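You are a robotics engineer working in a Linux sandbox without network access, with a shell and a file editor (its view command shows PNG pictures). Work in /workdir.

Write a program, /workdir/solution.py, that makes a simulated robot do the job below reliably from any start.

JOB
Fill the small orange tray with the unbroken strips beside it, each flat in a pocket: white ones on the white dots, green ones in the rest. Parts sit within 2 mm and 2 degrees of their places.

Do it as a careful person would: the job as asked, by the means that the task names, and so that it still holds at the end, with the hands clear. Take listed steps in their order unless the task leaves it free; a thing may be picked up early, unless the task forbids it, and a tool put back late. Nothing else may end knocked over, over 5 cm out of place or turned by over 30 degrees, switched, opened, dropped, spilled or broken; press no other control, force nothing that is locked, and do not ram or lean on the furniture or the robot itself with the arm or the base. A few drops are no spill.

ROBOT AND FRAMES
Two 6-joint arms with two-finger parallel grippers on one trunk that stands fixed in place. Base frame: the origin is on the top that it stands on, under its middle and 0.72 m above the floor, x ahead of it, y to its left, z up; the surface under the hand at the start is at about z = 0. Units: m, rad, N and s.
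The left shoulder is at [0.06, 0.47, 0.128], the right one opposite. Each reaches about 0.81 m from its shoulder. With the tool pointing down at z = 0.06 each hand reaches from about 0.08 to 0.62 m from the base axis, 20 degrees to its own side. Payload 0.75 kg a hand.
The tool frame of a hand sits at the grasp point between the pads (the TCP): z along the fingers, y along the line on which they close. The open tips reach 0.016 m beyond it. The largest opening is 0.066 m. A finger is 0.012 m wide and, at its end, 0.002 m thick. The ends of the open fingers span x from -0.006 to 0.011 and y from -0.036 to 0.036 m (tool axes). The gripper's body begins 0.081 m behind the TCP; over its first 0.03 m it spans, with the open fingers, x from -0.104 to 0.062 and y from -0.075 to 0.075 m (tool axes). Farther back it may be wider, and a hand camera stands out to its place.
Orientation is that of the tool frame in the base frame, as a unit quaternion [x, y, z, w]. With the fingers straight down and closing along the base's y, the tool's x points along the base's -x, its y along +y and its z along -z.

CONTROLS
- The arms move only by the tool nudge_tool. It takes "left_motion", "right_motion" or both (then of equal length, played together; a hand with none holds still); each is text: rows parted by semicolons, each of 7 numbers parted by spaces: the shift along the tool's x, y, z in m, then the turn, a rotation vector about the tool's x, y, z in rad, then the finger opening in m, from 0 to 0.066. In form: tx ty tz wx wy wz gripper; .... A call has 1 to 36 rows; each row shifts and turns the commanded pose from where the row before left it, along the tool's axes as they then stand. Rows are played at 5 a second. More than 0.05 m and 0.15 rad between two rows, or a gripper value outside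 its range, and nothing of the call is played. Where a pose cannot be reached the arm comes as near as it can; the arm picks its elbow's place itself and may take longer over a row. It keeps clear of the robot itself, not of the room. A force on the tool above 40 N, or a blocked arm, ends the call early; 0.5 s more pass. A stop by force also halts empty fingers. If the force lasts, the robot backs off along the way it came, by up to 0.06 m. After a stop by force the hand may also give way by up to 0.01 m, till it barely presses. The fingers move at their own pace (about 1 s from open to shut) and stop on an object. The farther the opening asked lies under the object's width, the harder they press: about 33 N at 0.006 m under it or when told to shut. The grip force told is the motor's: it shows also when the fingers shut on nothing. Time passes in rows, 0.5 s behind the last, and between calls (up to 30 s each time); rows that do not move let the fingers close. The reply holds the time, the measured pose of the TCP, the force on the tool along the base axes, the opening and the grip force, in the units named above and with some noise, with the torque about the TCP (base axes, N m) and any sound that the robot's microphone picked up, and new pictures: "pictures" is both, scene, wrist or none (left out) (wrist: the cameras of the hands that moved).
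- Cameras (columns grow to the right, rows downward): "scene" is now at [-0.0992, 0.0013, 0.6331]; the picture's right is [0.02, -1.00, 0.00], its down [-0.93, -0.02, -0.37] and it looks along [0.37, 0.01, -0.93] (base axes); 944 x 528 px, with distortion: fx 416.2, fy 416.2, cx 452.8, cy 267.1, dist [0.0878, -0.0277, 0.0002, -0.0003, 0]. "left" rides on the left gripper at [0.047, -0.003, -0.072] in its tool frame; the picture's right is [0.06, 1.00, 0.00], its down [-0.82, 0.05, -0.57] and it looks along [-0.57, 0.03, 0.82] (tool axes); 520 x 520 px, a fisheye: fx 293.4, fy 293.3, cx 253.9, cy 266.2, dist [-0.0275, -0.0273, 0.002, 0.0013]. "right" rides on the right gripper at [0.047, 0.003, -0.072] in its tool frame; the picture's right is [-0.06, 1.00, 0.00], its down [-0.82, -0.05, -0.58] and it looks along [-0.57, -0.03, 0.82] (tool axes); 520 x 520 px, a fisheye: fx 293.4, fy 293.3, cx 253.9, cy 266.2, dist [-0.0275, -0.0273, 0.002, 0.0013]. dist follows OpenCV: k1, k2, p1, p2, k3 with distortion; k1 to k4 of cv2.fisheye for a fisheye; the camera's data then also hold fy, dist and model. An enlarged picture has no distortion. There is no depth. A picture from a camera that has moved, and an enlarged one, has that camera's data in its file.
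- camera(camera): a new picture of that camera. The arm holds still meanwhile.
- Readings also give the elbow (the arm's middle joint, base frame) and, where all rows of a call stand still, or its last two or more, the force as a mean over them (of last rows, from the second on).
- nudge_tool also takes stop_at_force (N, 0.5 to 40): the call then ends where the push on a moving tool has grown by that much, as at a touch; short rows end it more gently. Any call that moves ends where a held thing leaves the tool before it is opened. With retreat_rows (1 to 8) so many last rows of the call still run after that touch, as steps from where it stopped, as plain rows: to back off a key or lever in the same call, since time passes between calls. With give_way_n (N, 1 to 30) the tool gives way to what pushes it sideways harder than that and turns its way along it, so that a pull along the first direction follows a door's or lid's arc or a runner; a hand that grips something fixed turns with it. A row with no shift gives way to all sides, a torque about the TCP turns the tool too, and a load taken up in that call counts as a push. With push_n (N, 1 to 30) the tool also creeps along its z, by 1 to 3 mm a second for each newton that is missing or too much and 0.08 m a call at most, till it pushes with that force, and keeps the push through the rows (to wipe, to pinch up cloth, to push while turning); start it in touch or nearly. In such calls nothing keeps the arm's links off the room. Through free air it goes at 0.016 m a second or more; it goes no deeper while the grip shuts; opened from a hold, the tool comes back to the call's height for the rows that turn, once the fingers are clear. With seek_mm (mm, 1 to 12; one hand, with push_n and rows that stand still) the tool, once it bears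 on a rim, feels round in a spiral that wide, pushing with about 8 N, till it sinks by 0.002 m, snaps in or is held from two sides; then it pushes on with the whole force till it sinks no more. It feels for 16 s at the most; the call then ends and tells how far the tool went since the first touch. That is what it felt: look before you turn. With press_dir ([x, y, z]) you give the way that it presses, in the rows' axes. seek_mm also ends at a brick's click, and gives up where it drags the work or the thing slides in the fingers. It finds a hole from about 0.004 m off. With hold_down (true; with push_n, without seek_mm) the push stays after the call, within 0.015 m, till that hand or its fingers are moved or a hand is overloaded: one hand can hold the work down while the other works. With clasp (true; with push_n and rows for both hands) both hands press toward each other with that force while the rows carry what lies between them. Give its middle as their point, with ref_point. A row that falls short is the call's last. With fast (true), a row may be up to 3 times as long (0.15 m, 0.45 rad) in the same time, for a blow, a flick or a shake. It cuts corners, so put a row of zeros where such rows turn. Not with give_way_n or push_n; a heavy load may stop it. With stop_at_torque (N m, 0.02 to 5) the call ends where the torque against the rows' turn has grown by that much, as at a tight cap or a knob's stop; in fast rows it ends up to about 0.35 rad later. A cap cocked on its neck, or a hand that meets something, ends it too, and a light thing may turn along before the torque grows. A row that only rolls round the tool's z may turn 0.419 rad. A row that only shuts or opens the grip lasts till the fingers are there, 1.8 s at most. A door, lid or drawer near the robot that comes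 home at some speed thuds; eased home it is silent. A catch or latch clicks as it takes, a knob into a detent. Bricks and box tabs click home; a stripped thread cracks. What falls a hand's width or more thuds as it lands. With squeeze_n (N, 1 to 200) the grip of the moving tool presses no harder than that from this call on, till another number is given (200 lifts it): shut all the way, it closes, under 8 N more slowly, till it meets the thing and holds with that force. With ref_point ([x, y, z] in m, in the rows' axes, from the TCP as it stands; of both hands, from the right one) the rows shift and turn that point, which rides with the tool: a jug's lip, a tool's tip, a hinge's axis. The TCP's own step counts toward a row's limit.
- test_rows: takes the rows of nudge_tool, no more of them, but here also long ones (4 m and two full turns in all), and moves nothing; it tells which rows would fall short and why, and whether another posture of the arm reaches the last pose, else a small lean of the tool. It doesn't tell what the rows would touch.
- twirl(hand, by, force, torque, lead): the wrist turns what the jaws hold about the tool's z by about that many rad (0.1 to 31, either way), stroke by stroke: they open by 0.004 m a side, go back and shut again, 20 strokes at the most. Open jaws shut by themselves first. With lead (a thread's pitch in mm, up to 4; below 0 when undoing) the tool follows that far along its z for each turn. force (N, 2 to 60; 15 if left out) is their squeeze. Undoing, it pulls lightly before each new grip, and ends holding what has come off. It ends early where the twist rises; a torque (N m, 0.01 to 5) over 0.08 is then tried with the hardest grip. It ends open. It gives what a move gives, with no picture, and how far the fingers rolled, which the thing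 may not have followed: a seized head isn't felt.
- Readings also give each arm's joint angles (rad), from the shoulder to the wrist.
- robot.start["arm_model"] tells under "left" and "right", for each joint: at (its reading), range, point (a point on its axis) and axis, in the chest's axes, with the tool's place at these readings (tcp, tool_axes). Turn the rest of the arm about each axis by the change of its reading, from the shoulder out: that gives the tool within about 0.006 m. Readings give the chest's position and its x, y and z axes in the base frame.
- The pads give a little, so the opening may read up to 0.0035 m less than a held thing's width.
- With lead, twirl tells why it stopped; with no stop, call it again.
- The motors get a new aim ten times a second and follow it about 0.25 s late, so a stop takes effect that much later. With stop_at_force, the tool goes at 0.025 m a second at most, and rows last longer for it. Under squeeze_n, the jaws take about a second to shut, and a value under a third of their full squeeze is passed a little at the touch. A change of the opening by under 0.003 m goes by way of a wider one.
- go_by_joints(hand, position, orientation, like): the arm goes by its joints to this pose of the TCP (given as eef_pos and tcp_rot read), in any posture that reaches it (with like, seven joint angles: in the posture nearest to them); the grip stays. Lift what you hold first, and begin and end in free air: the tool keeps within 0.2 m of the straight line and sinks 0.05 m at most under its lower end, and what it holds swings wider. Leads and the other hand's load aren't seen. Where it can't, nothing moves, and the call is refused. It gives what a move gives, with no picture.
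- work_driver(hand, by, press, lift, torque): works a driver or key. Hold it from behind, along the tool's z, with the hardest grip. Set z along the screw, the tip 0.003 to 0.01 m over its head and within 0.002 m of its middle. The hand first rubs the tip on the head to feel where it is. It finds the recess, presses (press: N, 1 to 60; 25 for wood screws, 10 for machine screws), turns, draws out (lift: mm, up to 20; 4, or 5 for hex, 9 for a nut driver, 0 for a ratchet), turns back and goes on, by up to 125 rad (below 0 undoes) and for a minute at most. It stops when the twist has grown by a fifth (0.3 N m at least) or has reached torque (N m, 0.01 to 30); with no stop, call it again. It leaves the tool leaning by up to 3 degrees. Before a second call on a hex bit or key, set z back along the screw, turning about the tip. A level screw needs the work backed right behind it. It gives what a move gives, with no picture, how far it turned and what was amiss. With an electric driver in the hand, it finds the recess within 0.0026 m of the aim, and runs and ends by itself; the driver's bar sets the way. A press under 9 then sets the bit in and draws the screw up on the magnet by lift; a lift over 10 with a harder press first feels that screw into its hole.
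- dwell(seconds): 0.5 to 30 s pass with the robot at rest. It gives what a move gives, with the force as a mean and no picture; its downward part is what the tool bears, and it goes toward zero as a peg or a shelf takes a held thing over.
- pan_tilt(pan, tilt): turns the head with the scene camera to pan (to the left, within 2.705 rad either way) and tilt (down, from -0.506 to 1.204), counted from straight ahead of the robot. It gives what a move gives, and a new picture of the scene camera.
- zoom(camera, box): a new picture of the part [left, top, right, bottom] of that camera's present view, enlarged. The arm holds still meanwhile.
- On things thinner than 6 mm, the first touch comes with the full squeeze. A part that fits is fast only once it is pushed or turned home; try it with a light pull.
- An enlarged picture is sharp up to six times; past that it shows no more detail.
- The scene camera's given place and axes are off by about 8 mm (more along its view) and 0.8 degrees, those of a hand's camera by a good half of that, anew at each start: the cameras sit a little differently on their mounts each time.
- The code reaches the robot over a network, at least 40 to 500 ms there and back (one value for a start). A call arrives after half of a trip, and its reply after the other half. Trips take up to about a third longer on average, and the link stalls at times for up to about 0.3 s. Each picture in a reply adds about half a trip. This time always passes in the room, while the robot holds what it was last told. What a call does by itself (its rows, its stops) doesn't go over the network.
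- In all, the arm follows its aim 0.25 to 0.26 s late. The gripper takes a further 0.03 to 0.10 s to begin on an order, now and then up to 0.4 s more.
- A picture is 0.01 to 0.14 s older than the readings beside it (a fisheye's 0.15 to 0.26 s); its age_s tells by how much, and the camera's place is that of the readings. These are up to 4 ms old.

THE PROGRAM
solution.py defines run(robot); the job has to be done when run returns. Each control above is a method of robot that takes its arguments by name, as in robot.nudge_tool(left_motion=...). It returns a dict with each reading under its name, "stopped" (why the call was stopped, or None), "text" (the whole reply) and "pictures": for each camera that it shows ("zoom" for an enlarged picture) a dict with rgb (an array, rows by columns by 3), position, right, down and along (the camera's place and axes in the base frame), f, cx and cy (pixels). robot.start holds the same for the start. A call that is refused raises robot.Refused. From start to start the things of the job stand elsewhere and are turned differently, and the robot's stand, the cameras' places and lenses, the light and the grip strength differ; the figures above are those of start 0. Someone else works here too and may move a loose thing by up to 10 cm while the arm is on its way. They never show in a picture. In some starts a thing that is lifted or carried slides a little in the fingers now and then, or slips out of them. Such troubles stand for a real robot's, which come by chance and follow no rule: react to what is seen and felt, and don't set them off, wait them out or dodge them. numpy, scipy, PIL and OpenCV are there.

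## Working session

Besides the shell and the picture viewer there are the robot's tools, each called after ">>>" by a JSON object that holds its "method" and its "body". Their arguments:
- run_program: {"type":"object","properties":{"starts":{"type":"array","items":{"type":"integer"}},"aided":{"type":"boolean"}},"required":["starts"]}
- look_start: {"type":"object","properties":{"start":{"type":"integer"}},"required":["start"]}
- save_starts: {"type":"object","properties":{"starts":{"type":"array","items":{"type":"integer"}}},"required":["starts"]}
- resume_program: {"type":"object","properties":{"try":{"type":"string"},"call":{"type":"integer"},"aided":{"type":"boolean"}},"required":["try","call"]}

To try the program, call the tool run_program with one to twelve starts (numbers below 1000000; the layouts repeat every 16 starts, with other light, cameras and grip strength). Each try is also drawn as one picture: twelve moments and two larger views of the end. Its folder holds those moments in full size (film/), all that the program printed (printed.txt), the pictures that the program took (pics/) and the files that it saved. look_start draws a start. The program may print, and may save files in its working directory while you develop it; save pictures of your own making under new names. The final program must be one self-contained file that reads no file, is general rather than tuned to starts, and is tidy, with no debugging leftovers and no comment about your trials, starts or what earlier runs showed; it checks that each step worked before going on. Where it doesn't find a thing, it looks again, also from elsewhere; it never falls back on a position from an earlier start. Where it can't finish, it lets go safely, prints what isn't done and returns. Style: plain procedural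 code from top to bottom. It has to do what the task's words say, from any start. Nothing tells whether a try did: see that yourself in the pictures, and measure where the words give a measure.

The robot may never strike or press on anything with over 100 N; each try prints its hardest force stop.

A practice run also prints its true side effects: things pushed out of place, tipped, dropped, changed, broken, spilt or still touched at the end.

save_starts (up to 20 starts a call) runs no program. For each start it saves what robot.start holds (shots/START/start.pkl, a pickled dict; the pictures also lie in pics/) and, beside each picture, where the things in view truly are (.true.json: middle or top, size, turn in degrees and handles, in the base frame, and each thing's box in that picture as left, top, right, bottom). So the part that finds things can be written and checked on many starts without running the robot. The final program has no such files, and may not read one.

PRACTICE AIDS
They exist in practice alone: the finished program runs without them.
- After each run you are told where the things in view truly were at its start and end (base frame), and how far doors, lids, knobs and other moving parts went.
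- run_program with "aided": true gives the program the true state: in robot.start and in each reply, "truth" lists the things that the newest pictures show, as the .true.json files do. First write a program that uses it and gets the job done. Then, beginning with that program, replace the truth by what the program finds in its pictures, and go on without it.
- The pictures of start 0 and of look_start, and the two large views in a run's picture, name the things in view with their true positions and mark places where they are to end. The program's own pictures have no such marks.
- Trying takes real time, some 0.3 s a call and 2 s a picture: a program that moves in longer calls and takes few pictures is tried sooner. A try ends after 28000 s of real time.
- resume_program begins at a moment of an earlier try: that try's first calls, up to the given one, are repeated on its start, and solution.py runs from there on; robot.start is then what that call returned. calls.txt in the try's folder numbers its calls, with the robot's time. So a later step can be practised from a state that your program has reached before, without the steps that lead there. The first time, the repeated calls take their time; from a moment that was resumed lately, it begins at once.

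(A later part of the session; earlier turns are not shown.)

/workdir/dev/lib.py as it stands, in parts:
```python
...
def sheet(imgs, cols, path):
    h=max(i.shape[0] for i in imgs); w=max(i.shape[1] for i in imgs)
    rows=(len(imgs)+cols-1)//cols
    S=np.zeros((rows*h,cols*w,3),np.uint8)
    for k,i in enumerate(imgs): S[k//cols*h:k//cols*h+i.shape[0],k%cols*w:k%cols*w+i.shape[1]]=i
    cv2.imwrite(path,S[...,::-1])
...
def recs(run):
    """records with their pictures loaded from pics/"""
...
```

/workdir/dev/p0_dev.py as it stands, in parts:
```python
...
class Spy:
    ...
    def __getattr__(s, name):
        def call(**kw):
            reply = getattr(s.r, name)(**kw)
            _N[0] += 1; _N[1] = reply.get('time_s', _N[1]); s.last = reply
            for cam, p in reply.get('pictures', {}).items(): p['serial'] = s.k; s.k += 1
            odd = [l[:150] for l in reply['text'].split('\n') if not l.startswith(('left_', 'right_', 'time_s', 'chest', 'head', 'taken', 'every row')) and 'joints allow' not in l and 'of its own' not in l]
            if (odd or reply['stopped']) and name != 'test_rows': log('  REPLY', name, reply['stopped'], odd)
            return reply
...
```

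```bash
cd /workdir/dev && sed -i "s/'taken', 'every row'/'taken', 'every row', 'stops so far'/" p0_dev.py && grep -B2 TROUBLE ../runs/015_start1/out.txt | grep -E "corner|strip [12]" | cut -c1-130 | head -8; grep -v REPLY ../runs/015_start8/out.txt | grep -E "^\[(19[6-9]|20[0-5]|32[2-7]) " | grep -v "free pitch" | cut -c1-130 | head -24
cat > multi.py <<'E'
"""usage: multi.py x0 y0 x1 y1 scale cols run:call,call ..."""
from lib import *
x0,y0,x1,y1,sc,cols=map(float,sys.argv[1:7]); x0,y0,x1,y1,cols=map(int,(x0,y0,x1,y1,cols)); imgs=[]
for spec in sys.argv[7:]:
    run,cs=spec.split(':'); R=recs(run)
    for c in map(int,cs.split(',')):
        pic=[d for t,n,d in R if n==c and 'pic' in d][0]['pic']
        im=cv2.resize(pic['rgb'][y0:y1,x0:x1],None,fx=sc,fy=sc,interpolation=cv2.INTER_CUBIC)
        cv2.putText(im,run.split('start')[1]+':'+str(c),(3,14),0,0.5,(0,255,255),1); imgs.append(im)
sheet(imgs,cols,'v.png')
E
python multi.py 160 0 360 300 2 4 015_start0:193 015_start5:246 015_start10:173,574 015_start12:192,325 015_start1:$(grep -m1 -B1 slid ../runs/015_start1/out.txt | head -1 | sed 's/\[\([0-9]*\) .*/\1/'),300
```

```text
[61 137s]   corner [ 1.5 -1.5 16.6 -4.2] tilt [154.8 124.1 -37.4] grip [20.  -0.2 -3.8 -0.   3.  -5.1]
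[110 242s]    strip 2 [29.5 45.5 91.7  0. ] None
[110 242s]    strip 1 [22.7 40.9 58.3] None
[188 404s]   corner [-1.  -0.1 22.3 -2.8] tilt [155.2 124.3 -36.3] grip [22.8 -0.2 -3.  -0.1 -1.1 -2.8]
[215 462s]   corner [-0.5 -3.2 22.1 -5. ] tilt [152.4 129.1 -25.8] grip [23.4 -0.2 -3.9 -0.1  3.7  0.8]
[243 531s]   corner [-0.9 -5.3 21.5 -7. ] tilt [155.1 125.4 -23.3] grip [22.3 -0.2 -3.8 -0.1  4.8 -0. ]
[272 602s]   corner [ 0.3 -2.5 20.6 -3.9] tilt [151.5 127.4 -19.4] grip [23.7 -0.2 -4.  -0.1  2.  12.1]
[300 663s]   corner [-0.1 -3.7 19.8 -5.9] tilt [159.9 129.5 -31.2] grip [21.2 -0.2 -3.4 -0.1  0.4 -0.5]
[196 374s]    settle [-2.9  1.4 -4.9]
[197 374s]    strip 2 [100. 100. 100. 100.] [ 0.2  0.2  0.  -0.   0.1 -0.4]
[197 374s]   grip miss [-2.7  1.2 -5. ]
[198 376s]    settle [-2.7  1.1 -5. ]
[199 377s]    settle [-2.7  1.2 -4.9]
[200 379s]    settle [-2.7  1.1 -4.9]
[201 380s]    settle [-2.7  1.1 -4.9]
[202 382s]    settle [-2.7  1.1 -4.9]
[203 383s]    settle [-2.7  1.1 -4.9]
[204 384s]    strip 2 [100. 100. 100. 100.] [ 0.  -0.1 -0.1 -0.   0.1  0.8]
[204 384s]   grip miss [-2.7  1.1 -5. ]
[205 386s] TROUBLE a move ended early
[322 602s]    settle [-1.7  0.7 -4.4]
[323 603s]    strip 2 [ 86.4  81.8  58.3 100. ] [ 0.1  0.6 -0.   0.   0.   4.3]
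[323 603s]   grip miss [-1.8 -0.1 -4.4]
[324 605s]    settle [-1.9 -0.1 -4.6]
[325 606s]    settle [-2.1  0.1 -4.5]
[326 608s]    settle [-2.3  0.1 -4.5]
[327 609s] TROUBLE a move ended early
```

View /workdir/dev/v.png

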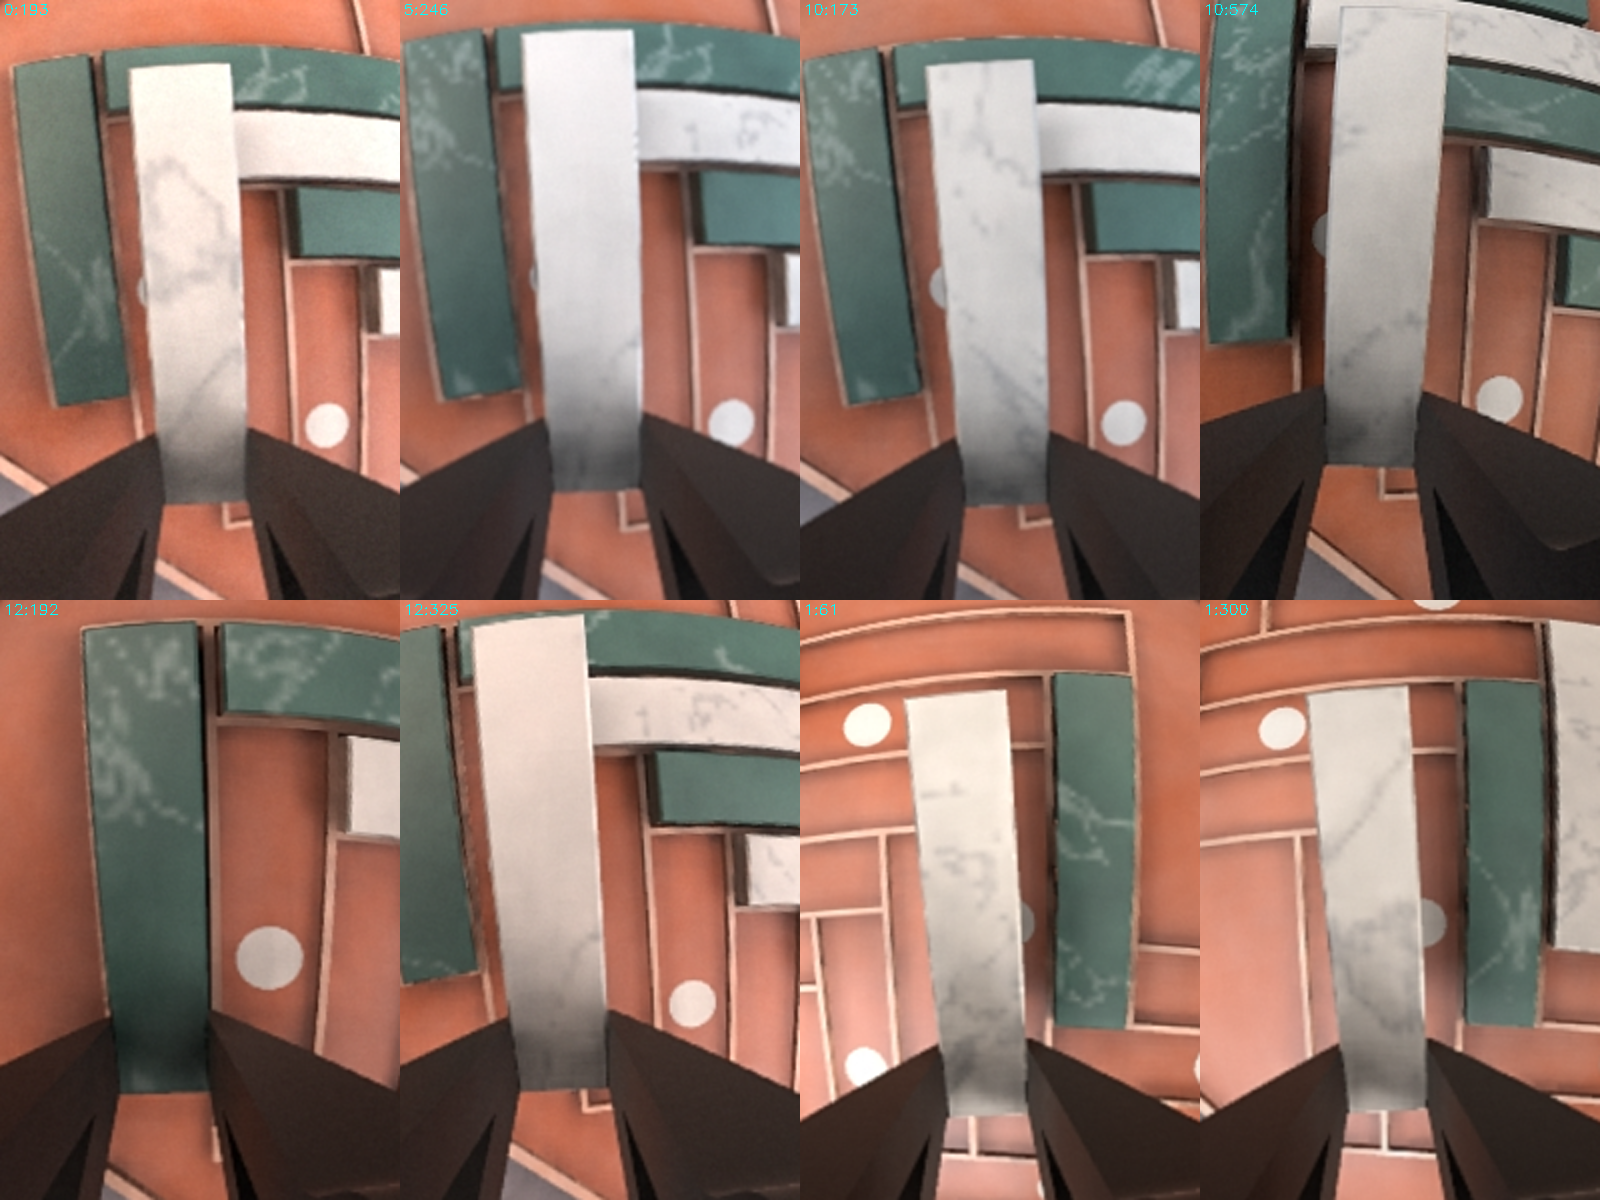

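```bash
cd /workdir/dev && wc -l p*.py && cat p0_dev.py p1_base.py p2_see.py
```

```text
   25 p0_dev.py
   91 p1_base.py
  152 p2_see.py
  115 p2_tray.py
  219 p3_move.py
  412 p4_job.py
 1014 total


import pickle as _pk, time as _tm
MOST_TROUBLES = 7
_OUT = open('out.txt', 'w', buffering=1)
_LOG = open('log.pkl', 'wb')
np.set_printoptions(precision=1, suppress=True, linewidth=200)
_N = [0, 0.0]
def log(*a): print(f'[{_N[0]} {_N[1]:.0f}s]', *a, file=_OUT)
def keep(tag, **kw):
    if 'pic' in kw:
        p = kw['pic'] = {k: v for k, v in kw['pic'].items() if k != 'rgb'}
        if 'clear' in p: p['clear'] = cv2.imencode('.png', p['clear'])[1]
    _pk.dump((tag, _N[0], kw), _LOG); _LOG.flush()
class Spy:
    def __init__(s, r): s.r = r; s.start = r.start; s.Refused = r.Refused; s.k = 0
    def __getattr__(s, name):
        def call(**kw):
            reply = getattr(s.r, name)(**kw)
            _N[0] += 1; _N[1] = reply.get('time_s', _N[1]); s.last = reply
            for cam, p in reply.get('pictures', {}).items(): p['serial'] = s.k; s.k += 1
            odd = [l[:150] for l in reply['text'].split('\n') if not l.startswith(('left_', 'right_', 'time_s', 'chest', 'head', 'taken', 'every row', 'stops so far')) and 'joints allow' not in l and 'of its own' not in l]
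            if (odd or reply['stopped']) and name != 'test_rows': log('  REPLY', name, reply['stopped'], odd)
            return reply
        return call
from itertools import product

import cv2
import numpy as np
from numpy.linalg import inv, norm
from scipy.ndimage import gaussian_filter1d
from scipy.spatial.transform import Rotation

# The parts, in metres. The tray's frame lies on the table under its middle.
LENGTH, WIDTH, HEIGHT = 0.07232, 0.0144, 0.008
CELL_LENGTH, CELL_WIDTH = 0.07482, 0.0169
RIB_WIDTH, RIM_WIDTH, RIM_HALF = 0.0014, 0.0031, 0.1026
FLOOR_Z, RIB_Z = 0.0057, 0.0085


# ---------------------------------------------------------------- poses and cameras

def pose(rotation, position):
    T = np.eye(4)
    T[:3, :3], T[:3, 3] = rotation, position
    return T


def moved(x=0.0, y=0.0, z=0.0, rx=0.0, ry=0.0, rz=0.0):
    return pose(Rotation.from_rotvec([rx, ry, rz]).as_matrix(), [x, y, z])


def six(T):
    """Position and rotation vector of a pose: the inverse of moved()."""
    return np.r_[T[:3, 3], Rotation.from_matrix(T[:3, :3]).as_rotvec()]


def apply(T, points):
    return points @ T[:3, :3].T + T[:3, 3]


def yaw_of(T):
    return np.arctan2(T[1, 0], T[0, 0])


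def told_pose(pic):
    axes = np.array([pic["right"], pic["down"], pic["along"]]).T
    return pose(Rotation.from_matrix(axes).as_matrix(), pic["position"])


def project(pic, T, points):
    """Pixels of points given in a frame whose pose in the camera is T."""
    x, y, z = np.moveaxis(apply(T, points), -1, 0)
    k = pic.get("dist", np.zeros(5))
    if pic.get("model") == "fisheye":
        r = np.hypot(x, y) + 1e-12
        angle = np.minimum(np.arctan2(r, z), 1.5)
        a2 = angle * angle
        scale = angle * (1 + a2 * (k[0] + a2 * (k[1] + a2 * (k[2] + a2 * k[3])))) / r
    else:
        r2 = (x * x + y * y) / (z * z)
        scale = (1 + r2 * (k[0] + r2 * (k[1] + r2 * k[4]))) / z
    return np.stack([pic["f"] * x * scale + pic["cx"], pic.get("fy", pic["f"]) * y * scale + pic["cy"]], -1)


def colours_at(pic, pixels):
    """Colours at a two-dimensional array of pixels; black outside the picture."""
    return cv2.remap(pic["rgb"].astype(np.float32), pixels.astype(np.float32), None, cv2.INTER_LINEAR)


def plan_view(pic, T, half_x, half_y, step):
    """The plane z = 0 of frame T as seen from above: columns along x, rows along y."""
    nx, ny = round(half_x / step), round(half_y / step)
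    x, y = np.meshgrid(np.arange(-nx, nx + 1) * step, np.arange(-ny, ny + 1) * step)
    return colours_at(pic, project(pic, T, np.stack([x, y, 0 * x], -1)))


def edge_normals(pic, T, points, along):
    """Pixels of edge points and the edges' unit normals in the picture."""
    pixels = project(pic, T, points)
    t = project(pic, T, points + 1e-4 * along) - pixels
    return pixels, np.stack([-t[:, 1], t[:, 0]], 1) / (norm(t, axis=1)[:, None] + 1e-12)


def fit_pose(pic, T, points, along, seen, prior, spread, scale):
    """Robustly moves T so that the edges run through the seen pixels. Gives the pose and the misses."""
    for _ in range(8):
        pixels, normals = edge_normals(pic, T, points, along)
        miss = ((seen - pixels) * normals).sum(1)
        J = np.stack([((project(pic, T @ moved(*d), points) - pixels) * normals).sum(1) / 1e-5
                      for d in 1e-5 * np.eye(6)], 1)
        weight = 1 / (scale ** 2 + miss ** 2)
        pull = 1 / np.square(spread)
        step = np.linalg.solve((J.T * weight) @ J + np.diag(pull), (J.T * weight) @ miss + pull * six(inv(T) @ prior))
        T = T @ moved(*step)
    return T, np.abs(miss)


# ---------------------------------------------------------------- the fingers

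def finger_corners(side, gap):
    """The outline of a finger's end in the tool frame: outer edge, tip, far edge."""
    corners = np.array([[0.01163, 0.01038, -0.004], [0.0075, 0.00185, 0.016], [0.0075, -0.00006, 0.016],
                        [-0.00225, -0.00014, 0.01582], [-0.00941, 0.00187, -0.004]])
    return (corners + [0, gap / 2, 0]) * [1, side, 1]


def fit_fingers(pic, guess, gap):
    """The tool's pose in its camera, from the dark fingers against the table, and the share of edge points that agree."""
    light = np.log(cv2.GaussianBlur(pic["rgb"].mean(2).astype(np.float32), (0, 0), 0.7) + 40)
    points, along = [], []
    for side in (1, -1):
        corners = finger_corners(side, gap)
        for a, b in corners[[[0, 1], [2, 3], [3, 4]]]:
            points += list(np.linspace(a, b, 16)[3:-3])
            along += [side * (b - a) / norm(b - a)] * 10
    points, along = np.array(points), np.array(along)

    def light_at(pixels):
        return cv2.remap(light, pixels.astype(np.float32), None, cv2.INTER_LINEAR)

    seen, normals = edge_normals(pic, guess, points, along)
    shifts = np.mgrid[-60:61, -60:61].reshape(2, -1).T[:, None]
    for finger in (slice(0, 30), slice(30, 60)):
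        spots = seen[finger] + shifts
        contrast = light_at(spots + 3 * normals[finger]) - light_at(spots - 3 * normals[finger])
        seen[finger] += shifts[np.minimum(contrast, 0.5).sum(1).argmax()]
    T = guess
    offsets = np.arange(-4, 4.1, 0.25)
    for scale in (2.0, 0.5, 0.3):
        T, miss = fit_pose(pic, T, points, along, seen, guess, [0.02, 0.02, 0.02, 0.01, 0.01, 0.01], scale)
        pixels, normals = edge_normals(pic, T, points, along)
        slope = np.gradient(np.exp(light_at(pixels[:, None] + offsets[:, None] * normals[:, None])), axis=1)
        seen = pixels + normals * peak_places(slope, offsets, 2.0)[:, None]
    return T, np.mean(miss < 0.5)


def peak_places(slope, offsets, width):
    """Where each row of slopes peaks, to a fraction of a step."""
    near = np.abs(offsets - offsets[slope.argmax(1)][:, None]) < width
    weight = (np.maximum(slope - 0.5 * slope.max(1, keepdims=True), 0) + 1e-9) * near
    return (weight * offsets).sum(1) / weight.sum(1)


def clear_view(pic, tool_in_camera, gap):
    """The pixels of a hand camera that lie clear of the fingers and of the picture's border."""
    mask = cv2.circle(np.zeros(pic["rgb"].shape[:2], np.uint8), (round(pic["cx"]), round(pic["cy"])), round(pic["f"]), 1, -1)
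    for side in (1, -1):
        c = finger_corners(side, gap)
        outline = np.vstack([np.linspace(3 * c[0] - 2 * c[1], c[1], 9), c[2], np.linspace(c[3], 3 * c[4] - 2 * c[3], 9)])
        cv2.fillPoly(mask, [np.round(project(pic, tool_in_camera, outline)).astype(np.int32)], 0)
    return cv2.erode(mask, np.ones((5, 5)), borderValue=0)


# ---------------------------------------------------------------- the strips

def strip_outline(side_count, end_count):
    """Points round a strip's top face, with the edges' outward normals."""
    rows = []
    for side in (1, -1):
        for x in np.linspace(-0.46, 0.46, side_count) * LENGTH:
            rows.append([x, side * WIDTH / 2, 0, 0, side, 0])
        for y in np.linspace(-0.35, 0.35, end_count) * WIDTH:
            rows.append([side * LENGTH / 2, y, 0, side, 0, 0])
    return np.hsplit(np.array(rows), 2)


def is_orange(rgb):
    return (rgb[..., 0] > 1.2 * rgb[..., 1]) & (rgb[..., 0] > 1.3 * rgb[..., 2])


def marble_maps(view):
    """For each colour: where a view has that hue, and a level that drops by about 1 at such a strip's edge."""
    view = cv2.GaussianBlur(view, (0, 0), 0.6) + 5
    neutral = (view.min(2) > 0.7 * np.percentile(view[..., 1], 85)) & (view.max(2) < 1.3 * view.min(2))
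    grey = np.median(view[neutral], axis=0) if neutral.any() else np.float32(128)
    red, green, blue = np.moveaxis(view / grey, -1, 0)
    ground = np.maximum(cv2.morphologyEx(blue, cv2.MORPH_OPEN, np.ones((35, 35))), 0.8)
    white = (blue > 1.2 * ground) & (blue > 0.82 * red) & (green > 0.9 * red) & (green < 1.1 * red)
    greenish = (green > 1.1 * red) & (green > blue) & (green > 0.35)
    return {"white": (white, np.log(blue) / 0.25), "green": (greenish, (green - red) / 0.12)}, green < 0.55


def find_strips(pic, T, half_x, half_y):
    """Strips of full length whose tops lie near the plane z = 0 of frame T, the clearest first."""
    maps, dark = marble_maps(plan_view(pic, T, half_x, half_y, 0.001))
    outline, outward = strip_outline(12, 3)
    face = np.array([[x, y, 0] for x in np.linspace(-0.032, 0.032, 12) for y in (-0.004, 0, 0.004)])
    options = []
    for colour, (hue, level) in maps.items():
        hue, hue_or_dark = (cv2.morphologyEx(mask.astype(np.float32), cv2.MORPH_CLOSE, np.ones((3, 3)))
                            for mask in (hue, hue | dark))
        spots = 2 * np.argwhere(cv2.blur(hue, (7, 7))[::2, ::2] > 0.7)[:32000, ::-1]
        layers = np.dstack([hue, hue_or_dark, level])

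        def layers_at(points):
            return cv2.remap(layers, (spots[:, None] + 1000 * points[:, :2]).astype(np.float32), None, cv2.INTER_LINEAR)

        for yaw in np.radians(np.arange(0, 180, 3)) if len(spots) else []:
            on, inside, outside = (layers_at(apply(moved(rz=yaw), points))
                                   for points in (face, outline - 0.002 * outward, outline + 0.002 * outward))
            cover, or_hidden, _ = on.reshape(-1, 12, 3, 3).mean(2).T
            cover[[0, 1, -2, -1]] = or_hidden[[0, 1, -2, -1]]     # an end may reach under the robot
            edge = np.clip(inside[..., 2] - outside[..., 2], 0, 1)
            sides = np.minimum(edge[:, :12].mean(1), edge[:, 15:27].mean(1))
            score = (0.7 * sides + 0.3 * edge[:, outward[:, 0] != 0].mean(1)) * cover.mean(0)
            score *= np.minimum(cover[0] + cover[1], cover[-1] + cover[-2]) > 1.2
            options += [(score[i], colour, *(spots[i] / 1000 - [half_x, half_y]), yaw) for i in np.flatnonzero(score > 0.55)]
    strips = []
    for score, colour, x, y, yaw in sorted(options, reverse=True):
        others = [np.abs(apply(inv(s["pose"]), np.array([x, y, 0]))) for s in strips if s["colour"] == colour]
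        if not any(along < 0.05 and across < 0.011 for along, across, _ in others):
            strips.append({"colour": colour, "pose": moved(x, y, rz=yaw), "score": score})
    return strips


def strip_edges(pic, T, colour, span, end_factor=1):
    """Looks across a strip's outline for its edge. Gives the points, their directions, the pixels and which of them count."""
    points, outward = strip_outline(44, 12)
    along = np.cross([0, 0, 1.0], outward)
    offsets = np.arange(-span - 3, span + 3.1, 0.25)
    pixels, normals = edge_normals(pic, T, points, along)
    normals[outward[:, 0] != 0] *= end_factor
    rgb = colours_at(pic, pixels[:, None] + offsets[:, None] * normals[:, None])
    mix, drop = ([-1.0, 1.0, 0.0], 0.65) if colour == "green" else ([0.0, 0.1, 0.3], 0.82)
    level = gaussian_filter1d(rgb @ mix, 2, axis=1)
    inside, outside = level[:, :-24], level[:, 24:]
    slope = -np.gradient(level, axis=1)[:, 12:-12]
    is_edge = (slope > 0.6) & (inside > 0) & (np.minimum(outside, level[:, 18:-6]) < drop * inside)
    near = np.abs(offsets[12:-12] - offsets[12 + (slope * is_edge).argmax(1)][:, None]) < 1.6
    seen = pixels + normals * peak_places(slope * near, offsets[12:-12], 1.6)[:, None]
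    good = is_edge.any(1)
    if "clear" in pic:
        good &= cv2.remap(pic["clear"], seen[None].astype(np.float32), None, cv2.INTER_NEAREST)[0] > 0
    return points, along, seen, good


def fit_strip(pic, guess, colour, spread, ends=(1, -1), first_span=8):
    """The pose of a strip's top face in the camera, from its sides and the given ends; None if these don't show."""
    T = guess
    for span, end_factor in ((first_span, 3 if len(ends) == 1 else 1), (first_span / 2, 1), (2.5, 1)):
        points, along, seen, good = strip_edges(pic, T, colour, span, end_factor)
        good &= np.isin(along[:, 1], (0, *ends))
        T, miss = fit_pose(pic, T, points[good], along[good], seen[good], guess, spread, span * end_factor / 5)
    good[good] = miss < 0.8
    parts = [along[:, 0] == 1, along[:, 0] == -1] + [along[:, 1] == end for end in ends]
    pic["debug"] = (seen, good, T, np.array([good[part].mean() for part in parts]))
    return T if min(good[part].mean() for part in parts) >= 0.25 else None
```

```bash
cd /workdir/dev && cat p2_tray.py p3_move.py
```

```text
# ---------------------------------------------------------------- the tray

def pocket_poses():
    """The herringbone's pockets in the order of filling, at the height of the ribs' tops.

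    Each x axis points to the end that stands out past the strips laid before it, where the fingers have room."""
    a, b = CELL_LENGTH, CELL_WIDTH
    x, y = b / np.sqrt(18), a / np.sqrt(2)
    columns = [(moved(2 * x, rz=np.pi / 4), -1), (moved(-x, -y, rz=-np.pi / 4), 1), (moved(-x, y, rz=3 * np.pi / 4), 1)]
    return ([middle @ moved(k * b, side * k * b, RIB_Z) for middle, side in columns for k in range(-2, 3)],
            [side for _, side in columns for _ in range(5)])


def ridge_points():
    """Points on the middle lines of the ribs and the rim, with their directions and widths."""
    rows = {}
    for cell in POCKETS:
        for side in (1, -1):
            spots = [((x, side * CELL_WIDTH / 2, 0), 0) for x in np.linspace(-0.45, 0.45, 14) * CELL_LENGTH]
            spots += [((side * CELL_LENGTH / 2, y, 0), 1) for y in np.linspace(-0.3, 0.3, 4) * CELL_WIDTH]
            for spot, axis in spots:
                point = apply(cell, np.array(spot))
                rows[tuple(np.round(point / 0.003))] = np.r_[point, cell[:3, axis], RIB_WIDTH]
    for turn in np.arange(4) * np.pi / 2:
        side = moved(rz=turn)
        for y in np.linspace(-0.94, 0.94, 50) * RIM_HALF:
            rows[turn, y] = np.r_[apply(side, np.array([RIM_HALF, y, RIB_Z])), side[:3, 1], RIM_WIDTH]
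    table = np.array(list(rows.values()))
    return table[:, :3], table[:, 3:6], table[:, 6]


POCKETS, FREE_SIDE = pocket_poses()                 # the free side is that of the pocket to be filled next
SEATED = moved(z=FLOOR_Z + HEIGHT - RIB_Z)          # the top of a strip in its pocket
RIDGE_POINTS, RIDGE_ALONG, RIDGE_WIDTH = ridge_points()


def find_orange_square(pic):
    """The rough pose of an orange square of the tray's size on the table, or None."""
    step, middle = 0.004, moved(0.3, 0.0, RIB_Z)
    orange = is_orange(plan_view(pic, inv(told_pose(pic)) @ middle, 0.5, 0.7, step)).astype(np.float32)
    y, x = np.mgrid[-45:46, -45:46] * step
    best = (0.6, None)
    for yaw in np.radians(np.arange(-45, 45, 2)):
        out = np.maximum(np.abs(x * np.cos(yaw) + y * np.sin(yaw)), np.abs(y * np.cos(yaw) - x * np.sin(yaw))) - RIM_HALF
        inner, outer = np.abs(out + 0.006) < 0.007, np.abs(out - 0.01) < 0.007
        _, score, _, at = cv2.minMaxLoc(cv2.filter2D(orange, -1, inner / inner.sum() - outer / outer.sum()))
        if score > best[0]:
            best = (score, middle @ moved(at[0] * step - 0.5, at[1] * step - 0.7, -RIB_Z, rz=yaw))
    log("square", best[0])
    return best[1]


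def find_ridges(pic, T, reach):
    """Looks across each rib for its light top. Gives the indices of those found and their pixels."""
    step = 1e-4
    offsets = np.arange(-reach - 0.0024, reach + 0.0024, step)
    across = np.cross(RIDGE_ALONG, [0, 0, 1.0])
    rgb = colours_at(pic, project(pic, T, RIDGE_POINTS[:, None] + offsets[:, None] * across[:, None]))
    slope = gaussian_filter1d(rgb[..., 1], 1.5, axis=1, order=1)
    rows = np.arange(len(rgb))[:, None]
    half = np.round(RIDGE_WIDTH / 2 / step).astype(int)[:, None]
    middles = np.arange(24, len(offsets) - 24)
    score = np.minimum(slope[rows, middles - half], -slope[rows, middles + half])
    score *= rgb[:, middles, 0] > 1.06 * rgb[:, middles, 1]
    best = middles[score.argmax(1)][:, None]
    good = score.max(1) > 1.5
    flanks = []
    for sign in (1, -1):
        near = best - sign * half + np.arange(-5, 6)
        weight = np.maximum(sign * slope[rows, near], 0) ** 2 + 1e-9
        flanks.append((weight * offsets[near]).sum(1) / weight.sum(1))
        beside = rgb[rows, best - sign * (half + 7)][:, 0]
        good &= (beside[:, 0] > 1.2 * beside[:, 1]) | (RIDGE_WIDTH == RIM_WIDTH)
    good &= np.abs(flanks[1] - flanks[0] - RIDGE_WIDTH) < 0.0003
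    found = RIDGE_POINTS + across * ((flanks[0] + flanks[1]) / 2)[:, None]
    return np.flatnonzero(good), project(pic, T, found[good])


def shift_onto_ridges(pic, T, reach, turns):
    """Slides and turns the tray in its plane to where its ribs cover the most light lines."""
    half = 0.12
    view = plan_view(pic, T @ moved(z=RIB_Z), half + reach, half + reach, 0.0005)
    lines = cv2.morphologyEx(view[..., 1], cv2.MORPH_TOPHAT, np.ones((9, 9)))
    lines = np.minimum(lines, 40) * (view[..., 0] > 1.08 * view[..., 1])
    lines = cv2.GaussianBlur(lines, (0, 0), 2)[::2, ::2]
    best = (-1.0, T)
    for turn in turns:
        spots = np.round((apply(moved(rz=turn), RIDGE_POINTS)[:, :2] + half) * 1000).astype(int)
        model = np.zeros((241, 241), np.float32)
        model[spots[:, 1], spots[:, 0]] = 1
        _, score, _, at = cv2.minMaxLoc(cv2.matchTemplate(lines, model, cv2.TM_CCORR))
        if score > best[0]:
            best = (score, T @ moved(at[0] / 1000 - reach, at[1] / 1000 - reach, rz=turn))
    return best[1]


def fit_tray(pic, guess, reach, laid):
    """The tray's pose in the camera, from its ribs and the strips laid in it, and how many points agree with it."""
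    T = prior = shift_onto_ridges(pic, guess, reach, np.arange(-4, 5) * min(reach * 1.2, 0.03))
    for span, scale in ((0.004, 3.0), (0.003, 1.0), (0.0015, 0.5), (0.0006, 0.3)):
        index, seen = find_ridges(pic, T, span)
        marks = [np.hstack([RIDGE_POINTS[index], RIDGE_ALONG[index], seen])]
        for strip in laid.values():
            place = strip["pose"]
            points, along, seen, good = strip_edges(pic, T @ place, strip["colour"], round(2 + 1500 * span))
            good &= np.cross(along, inv(T @ place)[:3, 3] - points)[:, 2] > 0       # edges whose side face is turned away
            marks.append(np.hstack([apply(place, points), along @ place[:3, :3].T, seen])[good][::3])
        points, along, seen = np.hsplit(np.vstack(marks), [3, 6])
        if len(index) < 20:
            return guess, 0
        T, miss = fit_pose(pic, T, points, along, seen, prior, [0.005, 0.005, 0.005, 0.05, 0.05, 0.05], scale)
    pic["debug2"] = (len(index), int((miss[:len(index)] < 0.5).sum()), len(miss), int((miss < 0.5).sum()))
    return T, int((miss < 0.5).sum())


# ---------------------------------------------------------------- moving an arm

DOWN = moved(ry=np.pi)                                      # a tool that points down, in a level frame
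TIP = moved(0.0026, 0.0, 0.016)                             # the middle of the fingers' ends, in the tool frame
CARRY_Z = 0.056                                             # the tool's height on its way across the table
FRICTION = np.array([5.5, 12.0, 8.0, 2.5, 2.0, 4.0]) / 1000   # how far each joint trails its command, rad
LEARNING = np.array([0.5, 0.5, 0.5, 0.2, 0.15, 0.3])         # the share of a joint's miss that corrects its next command


def new_arm(start, hand):
    model, used = start["arm_model"][hand], [0, 1, 3, 4, 5, 6]
    chest = np.array(start["chest position"])
    arm = {"hand": hand, "side": 1 if hand == "left" else -1, "at": np.array(model["at"])[used],
           "points": np.array(model["point"])[used] + chest, "axes": np.array(model["axis"])[used],
           "home": pose(Rotation.from_matrix(np.array(model["tool_axes"]).T).as_matrix(), model["tcp"] + chest),
           "range": np.array(model["range"])[used], "offset": np.zeros(6), "bias": np.zeros(6), "friction": FRICTION,
           "opening": 0.066, "strip": None, "calibrated": False}
    arm["read"] = arm["command"] = arm["at"]
    return arm


def forward(arm, joints):
    """The tool's pose and Jacobian at these joint angles."""
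    T, axes, points = np.eye(4), [], []
    turns = Rotation.from_rotvec(arm["axes"] * (joints - arm["at"])[:, None]).as_matrix()
    for axis, point, turn in zip(arm["axes"], arm["points"], turns):
        axes.append(T[:3, :3] @ axis)
        points.append(apply(T, point))
        T = T @ pose(turn, point - turn @ point)
    T = T @ arm["home"]
    return T, np.vstack([np.cross(axes, T[:3, 3] - points).T, np.transpose(axes)])


def inverse(arm, T, joints=None):
    """Joint angles that put the tool at T, near the given ones or else with the elbow up."""
    if joints is None:
        way = T[:2, 3] - arm["points"][0, :2]
        bearing = np.arctan2(way[1], way[0])
        roll = (yaw_of(T @ DOWN) - bearing + np.pi) % (2 * np.pi) - np.pi
        joints = np.array([-arm["side"] * bearing, 0.1, 2.0, 0.0, 1.04, arm["side"] * roll])
    for _ in range(30):
        now, J = forward(arm, joints)
        miss = np.r_[T[:3, 3] - now[:3, 3], six(T @ inv(now))[3:]]
        step = np.linalg.solve(J.T @ J + 1e-7 * np.eye(6), J.T @ miss)
        joints = joints + step / max(1.0, np.abs(step).max() / 0.3)
        if np.abs(step).max() < 1e-6:
            break
    return joints


def holding_command(arm, joints):
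    """The command that holds the arm at these joint readings against its weight."""
    upper, fore = np.sin(joints[1] + 0.197), np.sin(joints[1] + joints[2])
    return joints + arm["bias"] - [0.0, 0.019 * upper + 0.0105 * fore, 0.0105 * fore, 0.0, 0.0, 0.0]


def tool_pose(arm):
    """Where the tool is, by its readings and the measured offsets of its joints."""
    return forward(arm, arm["read"] + arm["offset"])[0]


def read_pose(arm, reply):
    return pose(Rotation.from_quat(reply[arm["hand"] + "_tcp_rot"]).as_matrix(), reply[arm["hand"] + "_eef_pos"])


def note_reply(arm, reply):
    arm["read"] = inverse(arm, read_pose(arm, reply), np.delete(reply[arm["hand"] + "_joint angles"], 2))
    arm["gap"] = reply[arm["hand"] + "_finger_gap"]


def rows_through(arm, commands):
    """The rows that lead from the present command through these joint commands."""
    poses = [forward(arm, joints)[0] for joints in [arm["command"]] + list(commands)]
    rows = [np.r_[six(inv(a) @ b), arm["opening"]] for a, b in zip(poses, poses[1:])]
    return {arm["hand"] + "_motion": "; ".join(" ".join(f"{value:.7f}" for value in row) for row in rows)}


def play(robot, arm, commands, **options):
    """Plays joint commands, one a row. Gives False if the robot ended the move early or fell short."""
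    for first in range(0, len(commands), 36):
        part = commands[first:first + 36]
        reply = robot.nudge_tool(**rows_through(arm, part), **options)
        note_reply(arm, reply)
        arm["command"] = part[-1]
        if reply["stopped"] or "out of reach" in reply["text"]:
            arm["command"] = holding_command(arm, arm["read"])
            arm["adrift"] = True
            return False
    return True


def jump(robot, arm, T):
    """Goes through free air to a pose, which also fixes the command that later rows start from."""
    joints = inverse(arm, T)
    reply = robot.go_by_joints(hand=arm["hand"], position=T[:3, 3].tolist(), like=np.insert(joints, 2, 0).tolist(),
                               orientation=Rotation.from_matrix(T[:3, :3]).as_quat().tolist())
    note_reply(arm, reply)
    arm["command"], arm["adrift"] = joints, False


def straight_way(arm, begin, end, pace):
    """Joint angles, one set a row, that take the tool along a straight line between two postures."""
    a, b = forward(arm, begin)[0], forward(arm, end)[0]
    turn = arm["side"] * ((end[5] - end[0]) - (begin[5] - begin[0]))
    rest = six(inv(moved(rz=turn) @ a) @ b)[3:]
    count = int(np.ceil(max(norm(b[:3, 3] - a[:3, 3]) / pace, (abs(turn) + norm(rest)) / 0.12, 1)))
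    way = [begin]
    for share in np.arange(1, count + 1) / count:
        T = moved(rz=share * turn) @ a @ moved(0, 0, 0, *(share * rest))
        T[:3, 3] = a[:3, 3] + share * (b[:3, 3] - a[:3, 3])
        way.append(inverse(arm, T, way[-1]))
    return way[1:]


def travel(robot, arm, *legs, touching=False):
    """Goes along straight legs of (pose, step a row), each joint led by what its friction holds it back.

    In free air, what the joints miss at the end corrects the next move."""
    way = [arm["read"] + arm["offset"]]
    for T, pace in legs:
        way += straight_way(arm, way[-1], inverse(arm, T), pace)
    commands, lead = [], np.zeros(6)
    for before, joints in zip(way, way[1:]):
        lead = np.clip(lead + (joints - before) / 0.002, -1, 1)
        commands.append(holding_command(arm, joints - arm["offset"]) + lead * arm["friction"])
    if not play(robot, arm, commands + [commands[-1], commands[-1] - lead * arm["friction"] / 2]):
        raise RuntimeError("a move ended early")
    keep("travel", hand=arm["hand"], way=np.array(way) - arm["offset"], commands=commands, read=arm["read"], lead=lead, touching=touching, bias=arm["bias"], friction=arm["friction"])
    if not touching:
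        miss = np.clip(way[-1] - arm["offset"] - arm["read"], -0.01, 0.01) * LEARNING * (np.abs(lead) > 0.9)
        arm["bias"] = np.clip(arm["bias"] + miss, -0.03, 0.03)
        arm["friction"] = np.clip(arm["friction"] + 0.4 * lead * miss, 0.5 * FRICTION, 1.6 * FRICTION)


def settle(robot, arm, goal, tolerance):
    """Goes to a pose and corrects until the fingertips read within the tolerances along the tool's axes."""
    for _ in range(6):
        travel(robot, arm, (goal, 0.004))
        miss = (inv(goal @ TIP) @ tool_pose(arm) @ TIP)[:3, 3]
        log("   settle", miss * 1e3)
        if np.all(np.abs(miss) < tolerance):
            return


def rest(robot, arm, opening):
    """Takes the push off the joints, then moves the fingers."""
    play(robot, arm, [holding_command(arm, arm["read"])])
    arm["opening"] = opening
    play(robot, arm, [arm["command"]])


def rise(robot, arm):
    """Goes straight up to the carrying height. After a move that ended early, it also fixes the command anew."""
    height = CARRY_Z - tool_pose(arm)[2, 3]
    if height > 0.012:
        travel(robot, arm, (moved(z=height) @ tool_pose(arm), 0.01), touching=arm["adrift"])
    if arm["adrift"]:
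        jump(robot, arm, moved(z=0.01) @ forward(arm, arm["read"])[0])


def station(arm, T):
    """The place, clear of the robot's body, where a hand turns to or from the heading of pose T."""
    return moved(0.22, arm["side"] * 0.19, CARRY_Z, rz=yaw_of(T @ DOWN)) @ DOWN


def go_over(robot, arm, T, height):
    """Takes the hand to that height over a pose, by way of its station unless it is there already."""
    rise(robot, arm)
    now, goal = tool_pose(arm), moved(z=height) @ T
    legs = []
    if norm(six(inv(now) @ goal) / [0.06, 0.06, 0.06, 0.5, 0.5, 0.3]) > 1:
        legs = [(station(arm, now), 0.035), (station(arm, goal), 0.035), (moved(z=max(CARRY_Z - goal[2, 3], 0)) @ goal, 0.03)]
    arm["parked"] = False
    travel(robot, arm, *legs, (goal, 0.01))


def park(robot, arm):
    """Takes the hand out of the other hand's way and out of the head camera's view of the work."""
    place = moved(0.30, arm["side"] * 0.46, 0.2) @ DOWN
    if "parked" not in arm:
        jump(robot, arm, place)
    elif not arm["parked"]:
        go_over(robot, arm, place, 0.0)
    arm["parked"] = True


def in_range(arm, T):
    """Whether a pose leaves each joint well inside its range."""
    joints = inverse(arm, T)
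    spare = np.minimum(joints - arm["offset"] - arm["range"][:, 0], arm["range"][:, 1] - joints + arm["offset"])
    return np.all(spare > [0.15, 0.15, 0.45, 0.15, 0.15, 0.17]) and norm(forward(arm, joints)[0] - T) < 1e-3


def can_reach(robot, arm, T):
    """Whether the hand can come down to a pose, with a margin toward the head's pole and its own base."""
    if not in_range(arm, T):
        return False
    poses = [T] + [moved(*0.012 * way / norm(way)) @ T for way in (-T[:2, 3], arm["points"][0, :2] - T[:2, 3])]
    way = [inverse(arm, moved(z=height) @ P) for height in (0.03, 0.0) for P in poses]
    turn = np.linspace(inverse(arm, station(arm, tool_pose(arm))), inverse(arm, station(arm, T)), 4)
    rows = rows_through(arm, [*turn, *way, *(way - arm["offset"])])
    return "every row is in reach" in robot.test_rows(**rows)["text"]


def look(robot, arm):
    """A picture from the hand's camera, with the camera's pose and the pixels that the fingers leave clear."""
    reply = robot.nudge_tool(**rows_through(arm, [arm["command"]]), pictures="wrist")
    note_reply(arm, reply)
    pic = reply["pictures"][arm["hand"]]
    if "eye" not in arm:
        tool, share = fit_fingers(pic, inv(told_pose(pic)) @ read_pose(arm, reply), arm["gap"])
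        log("fingers", share, six(inv(tool)) * 1e3)
        if share < 0.7:
            raise RuntimeError("the fingers don't show clearly")
        arm["eye"] = inv(tool)
    pic["pose"], pic["clear"] = tool_pose(arm) @ arm["eye"], clear_view(pic, inv(arm["eye"]), arm["gap"])
    return pic
```

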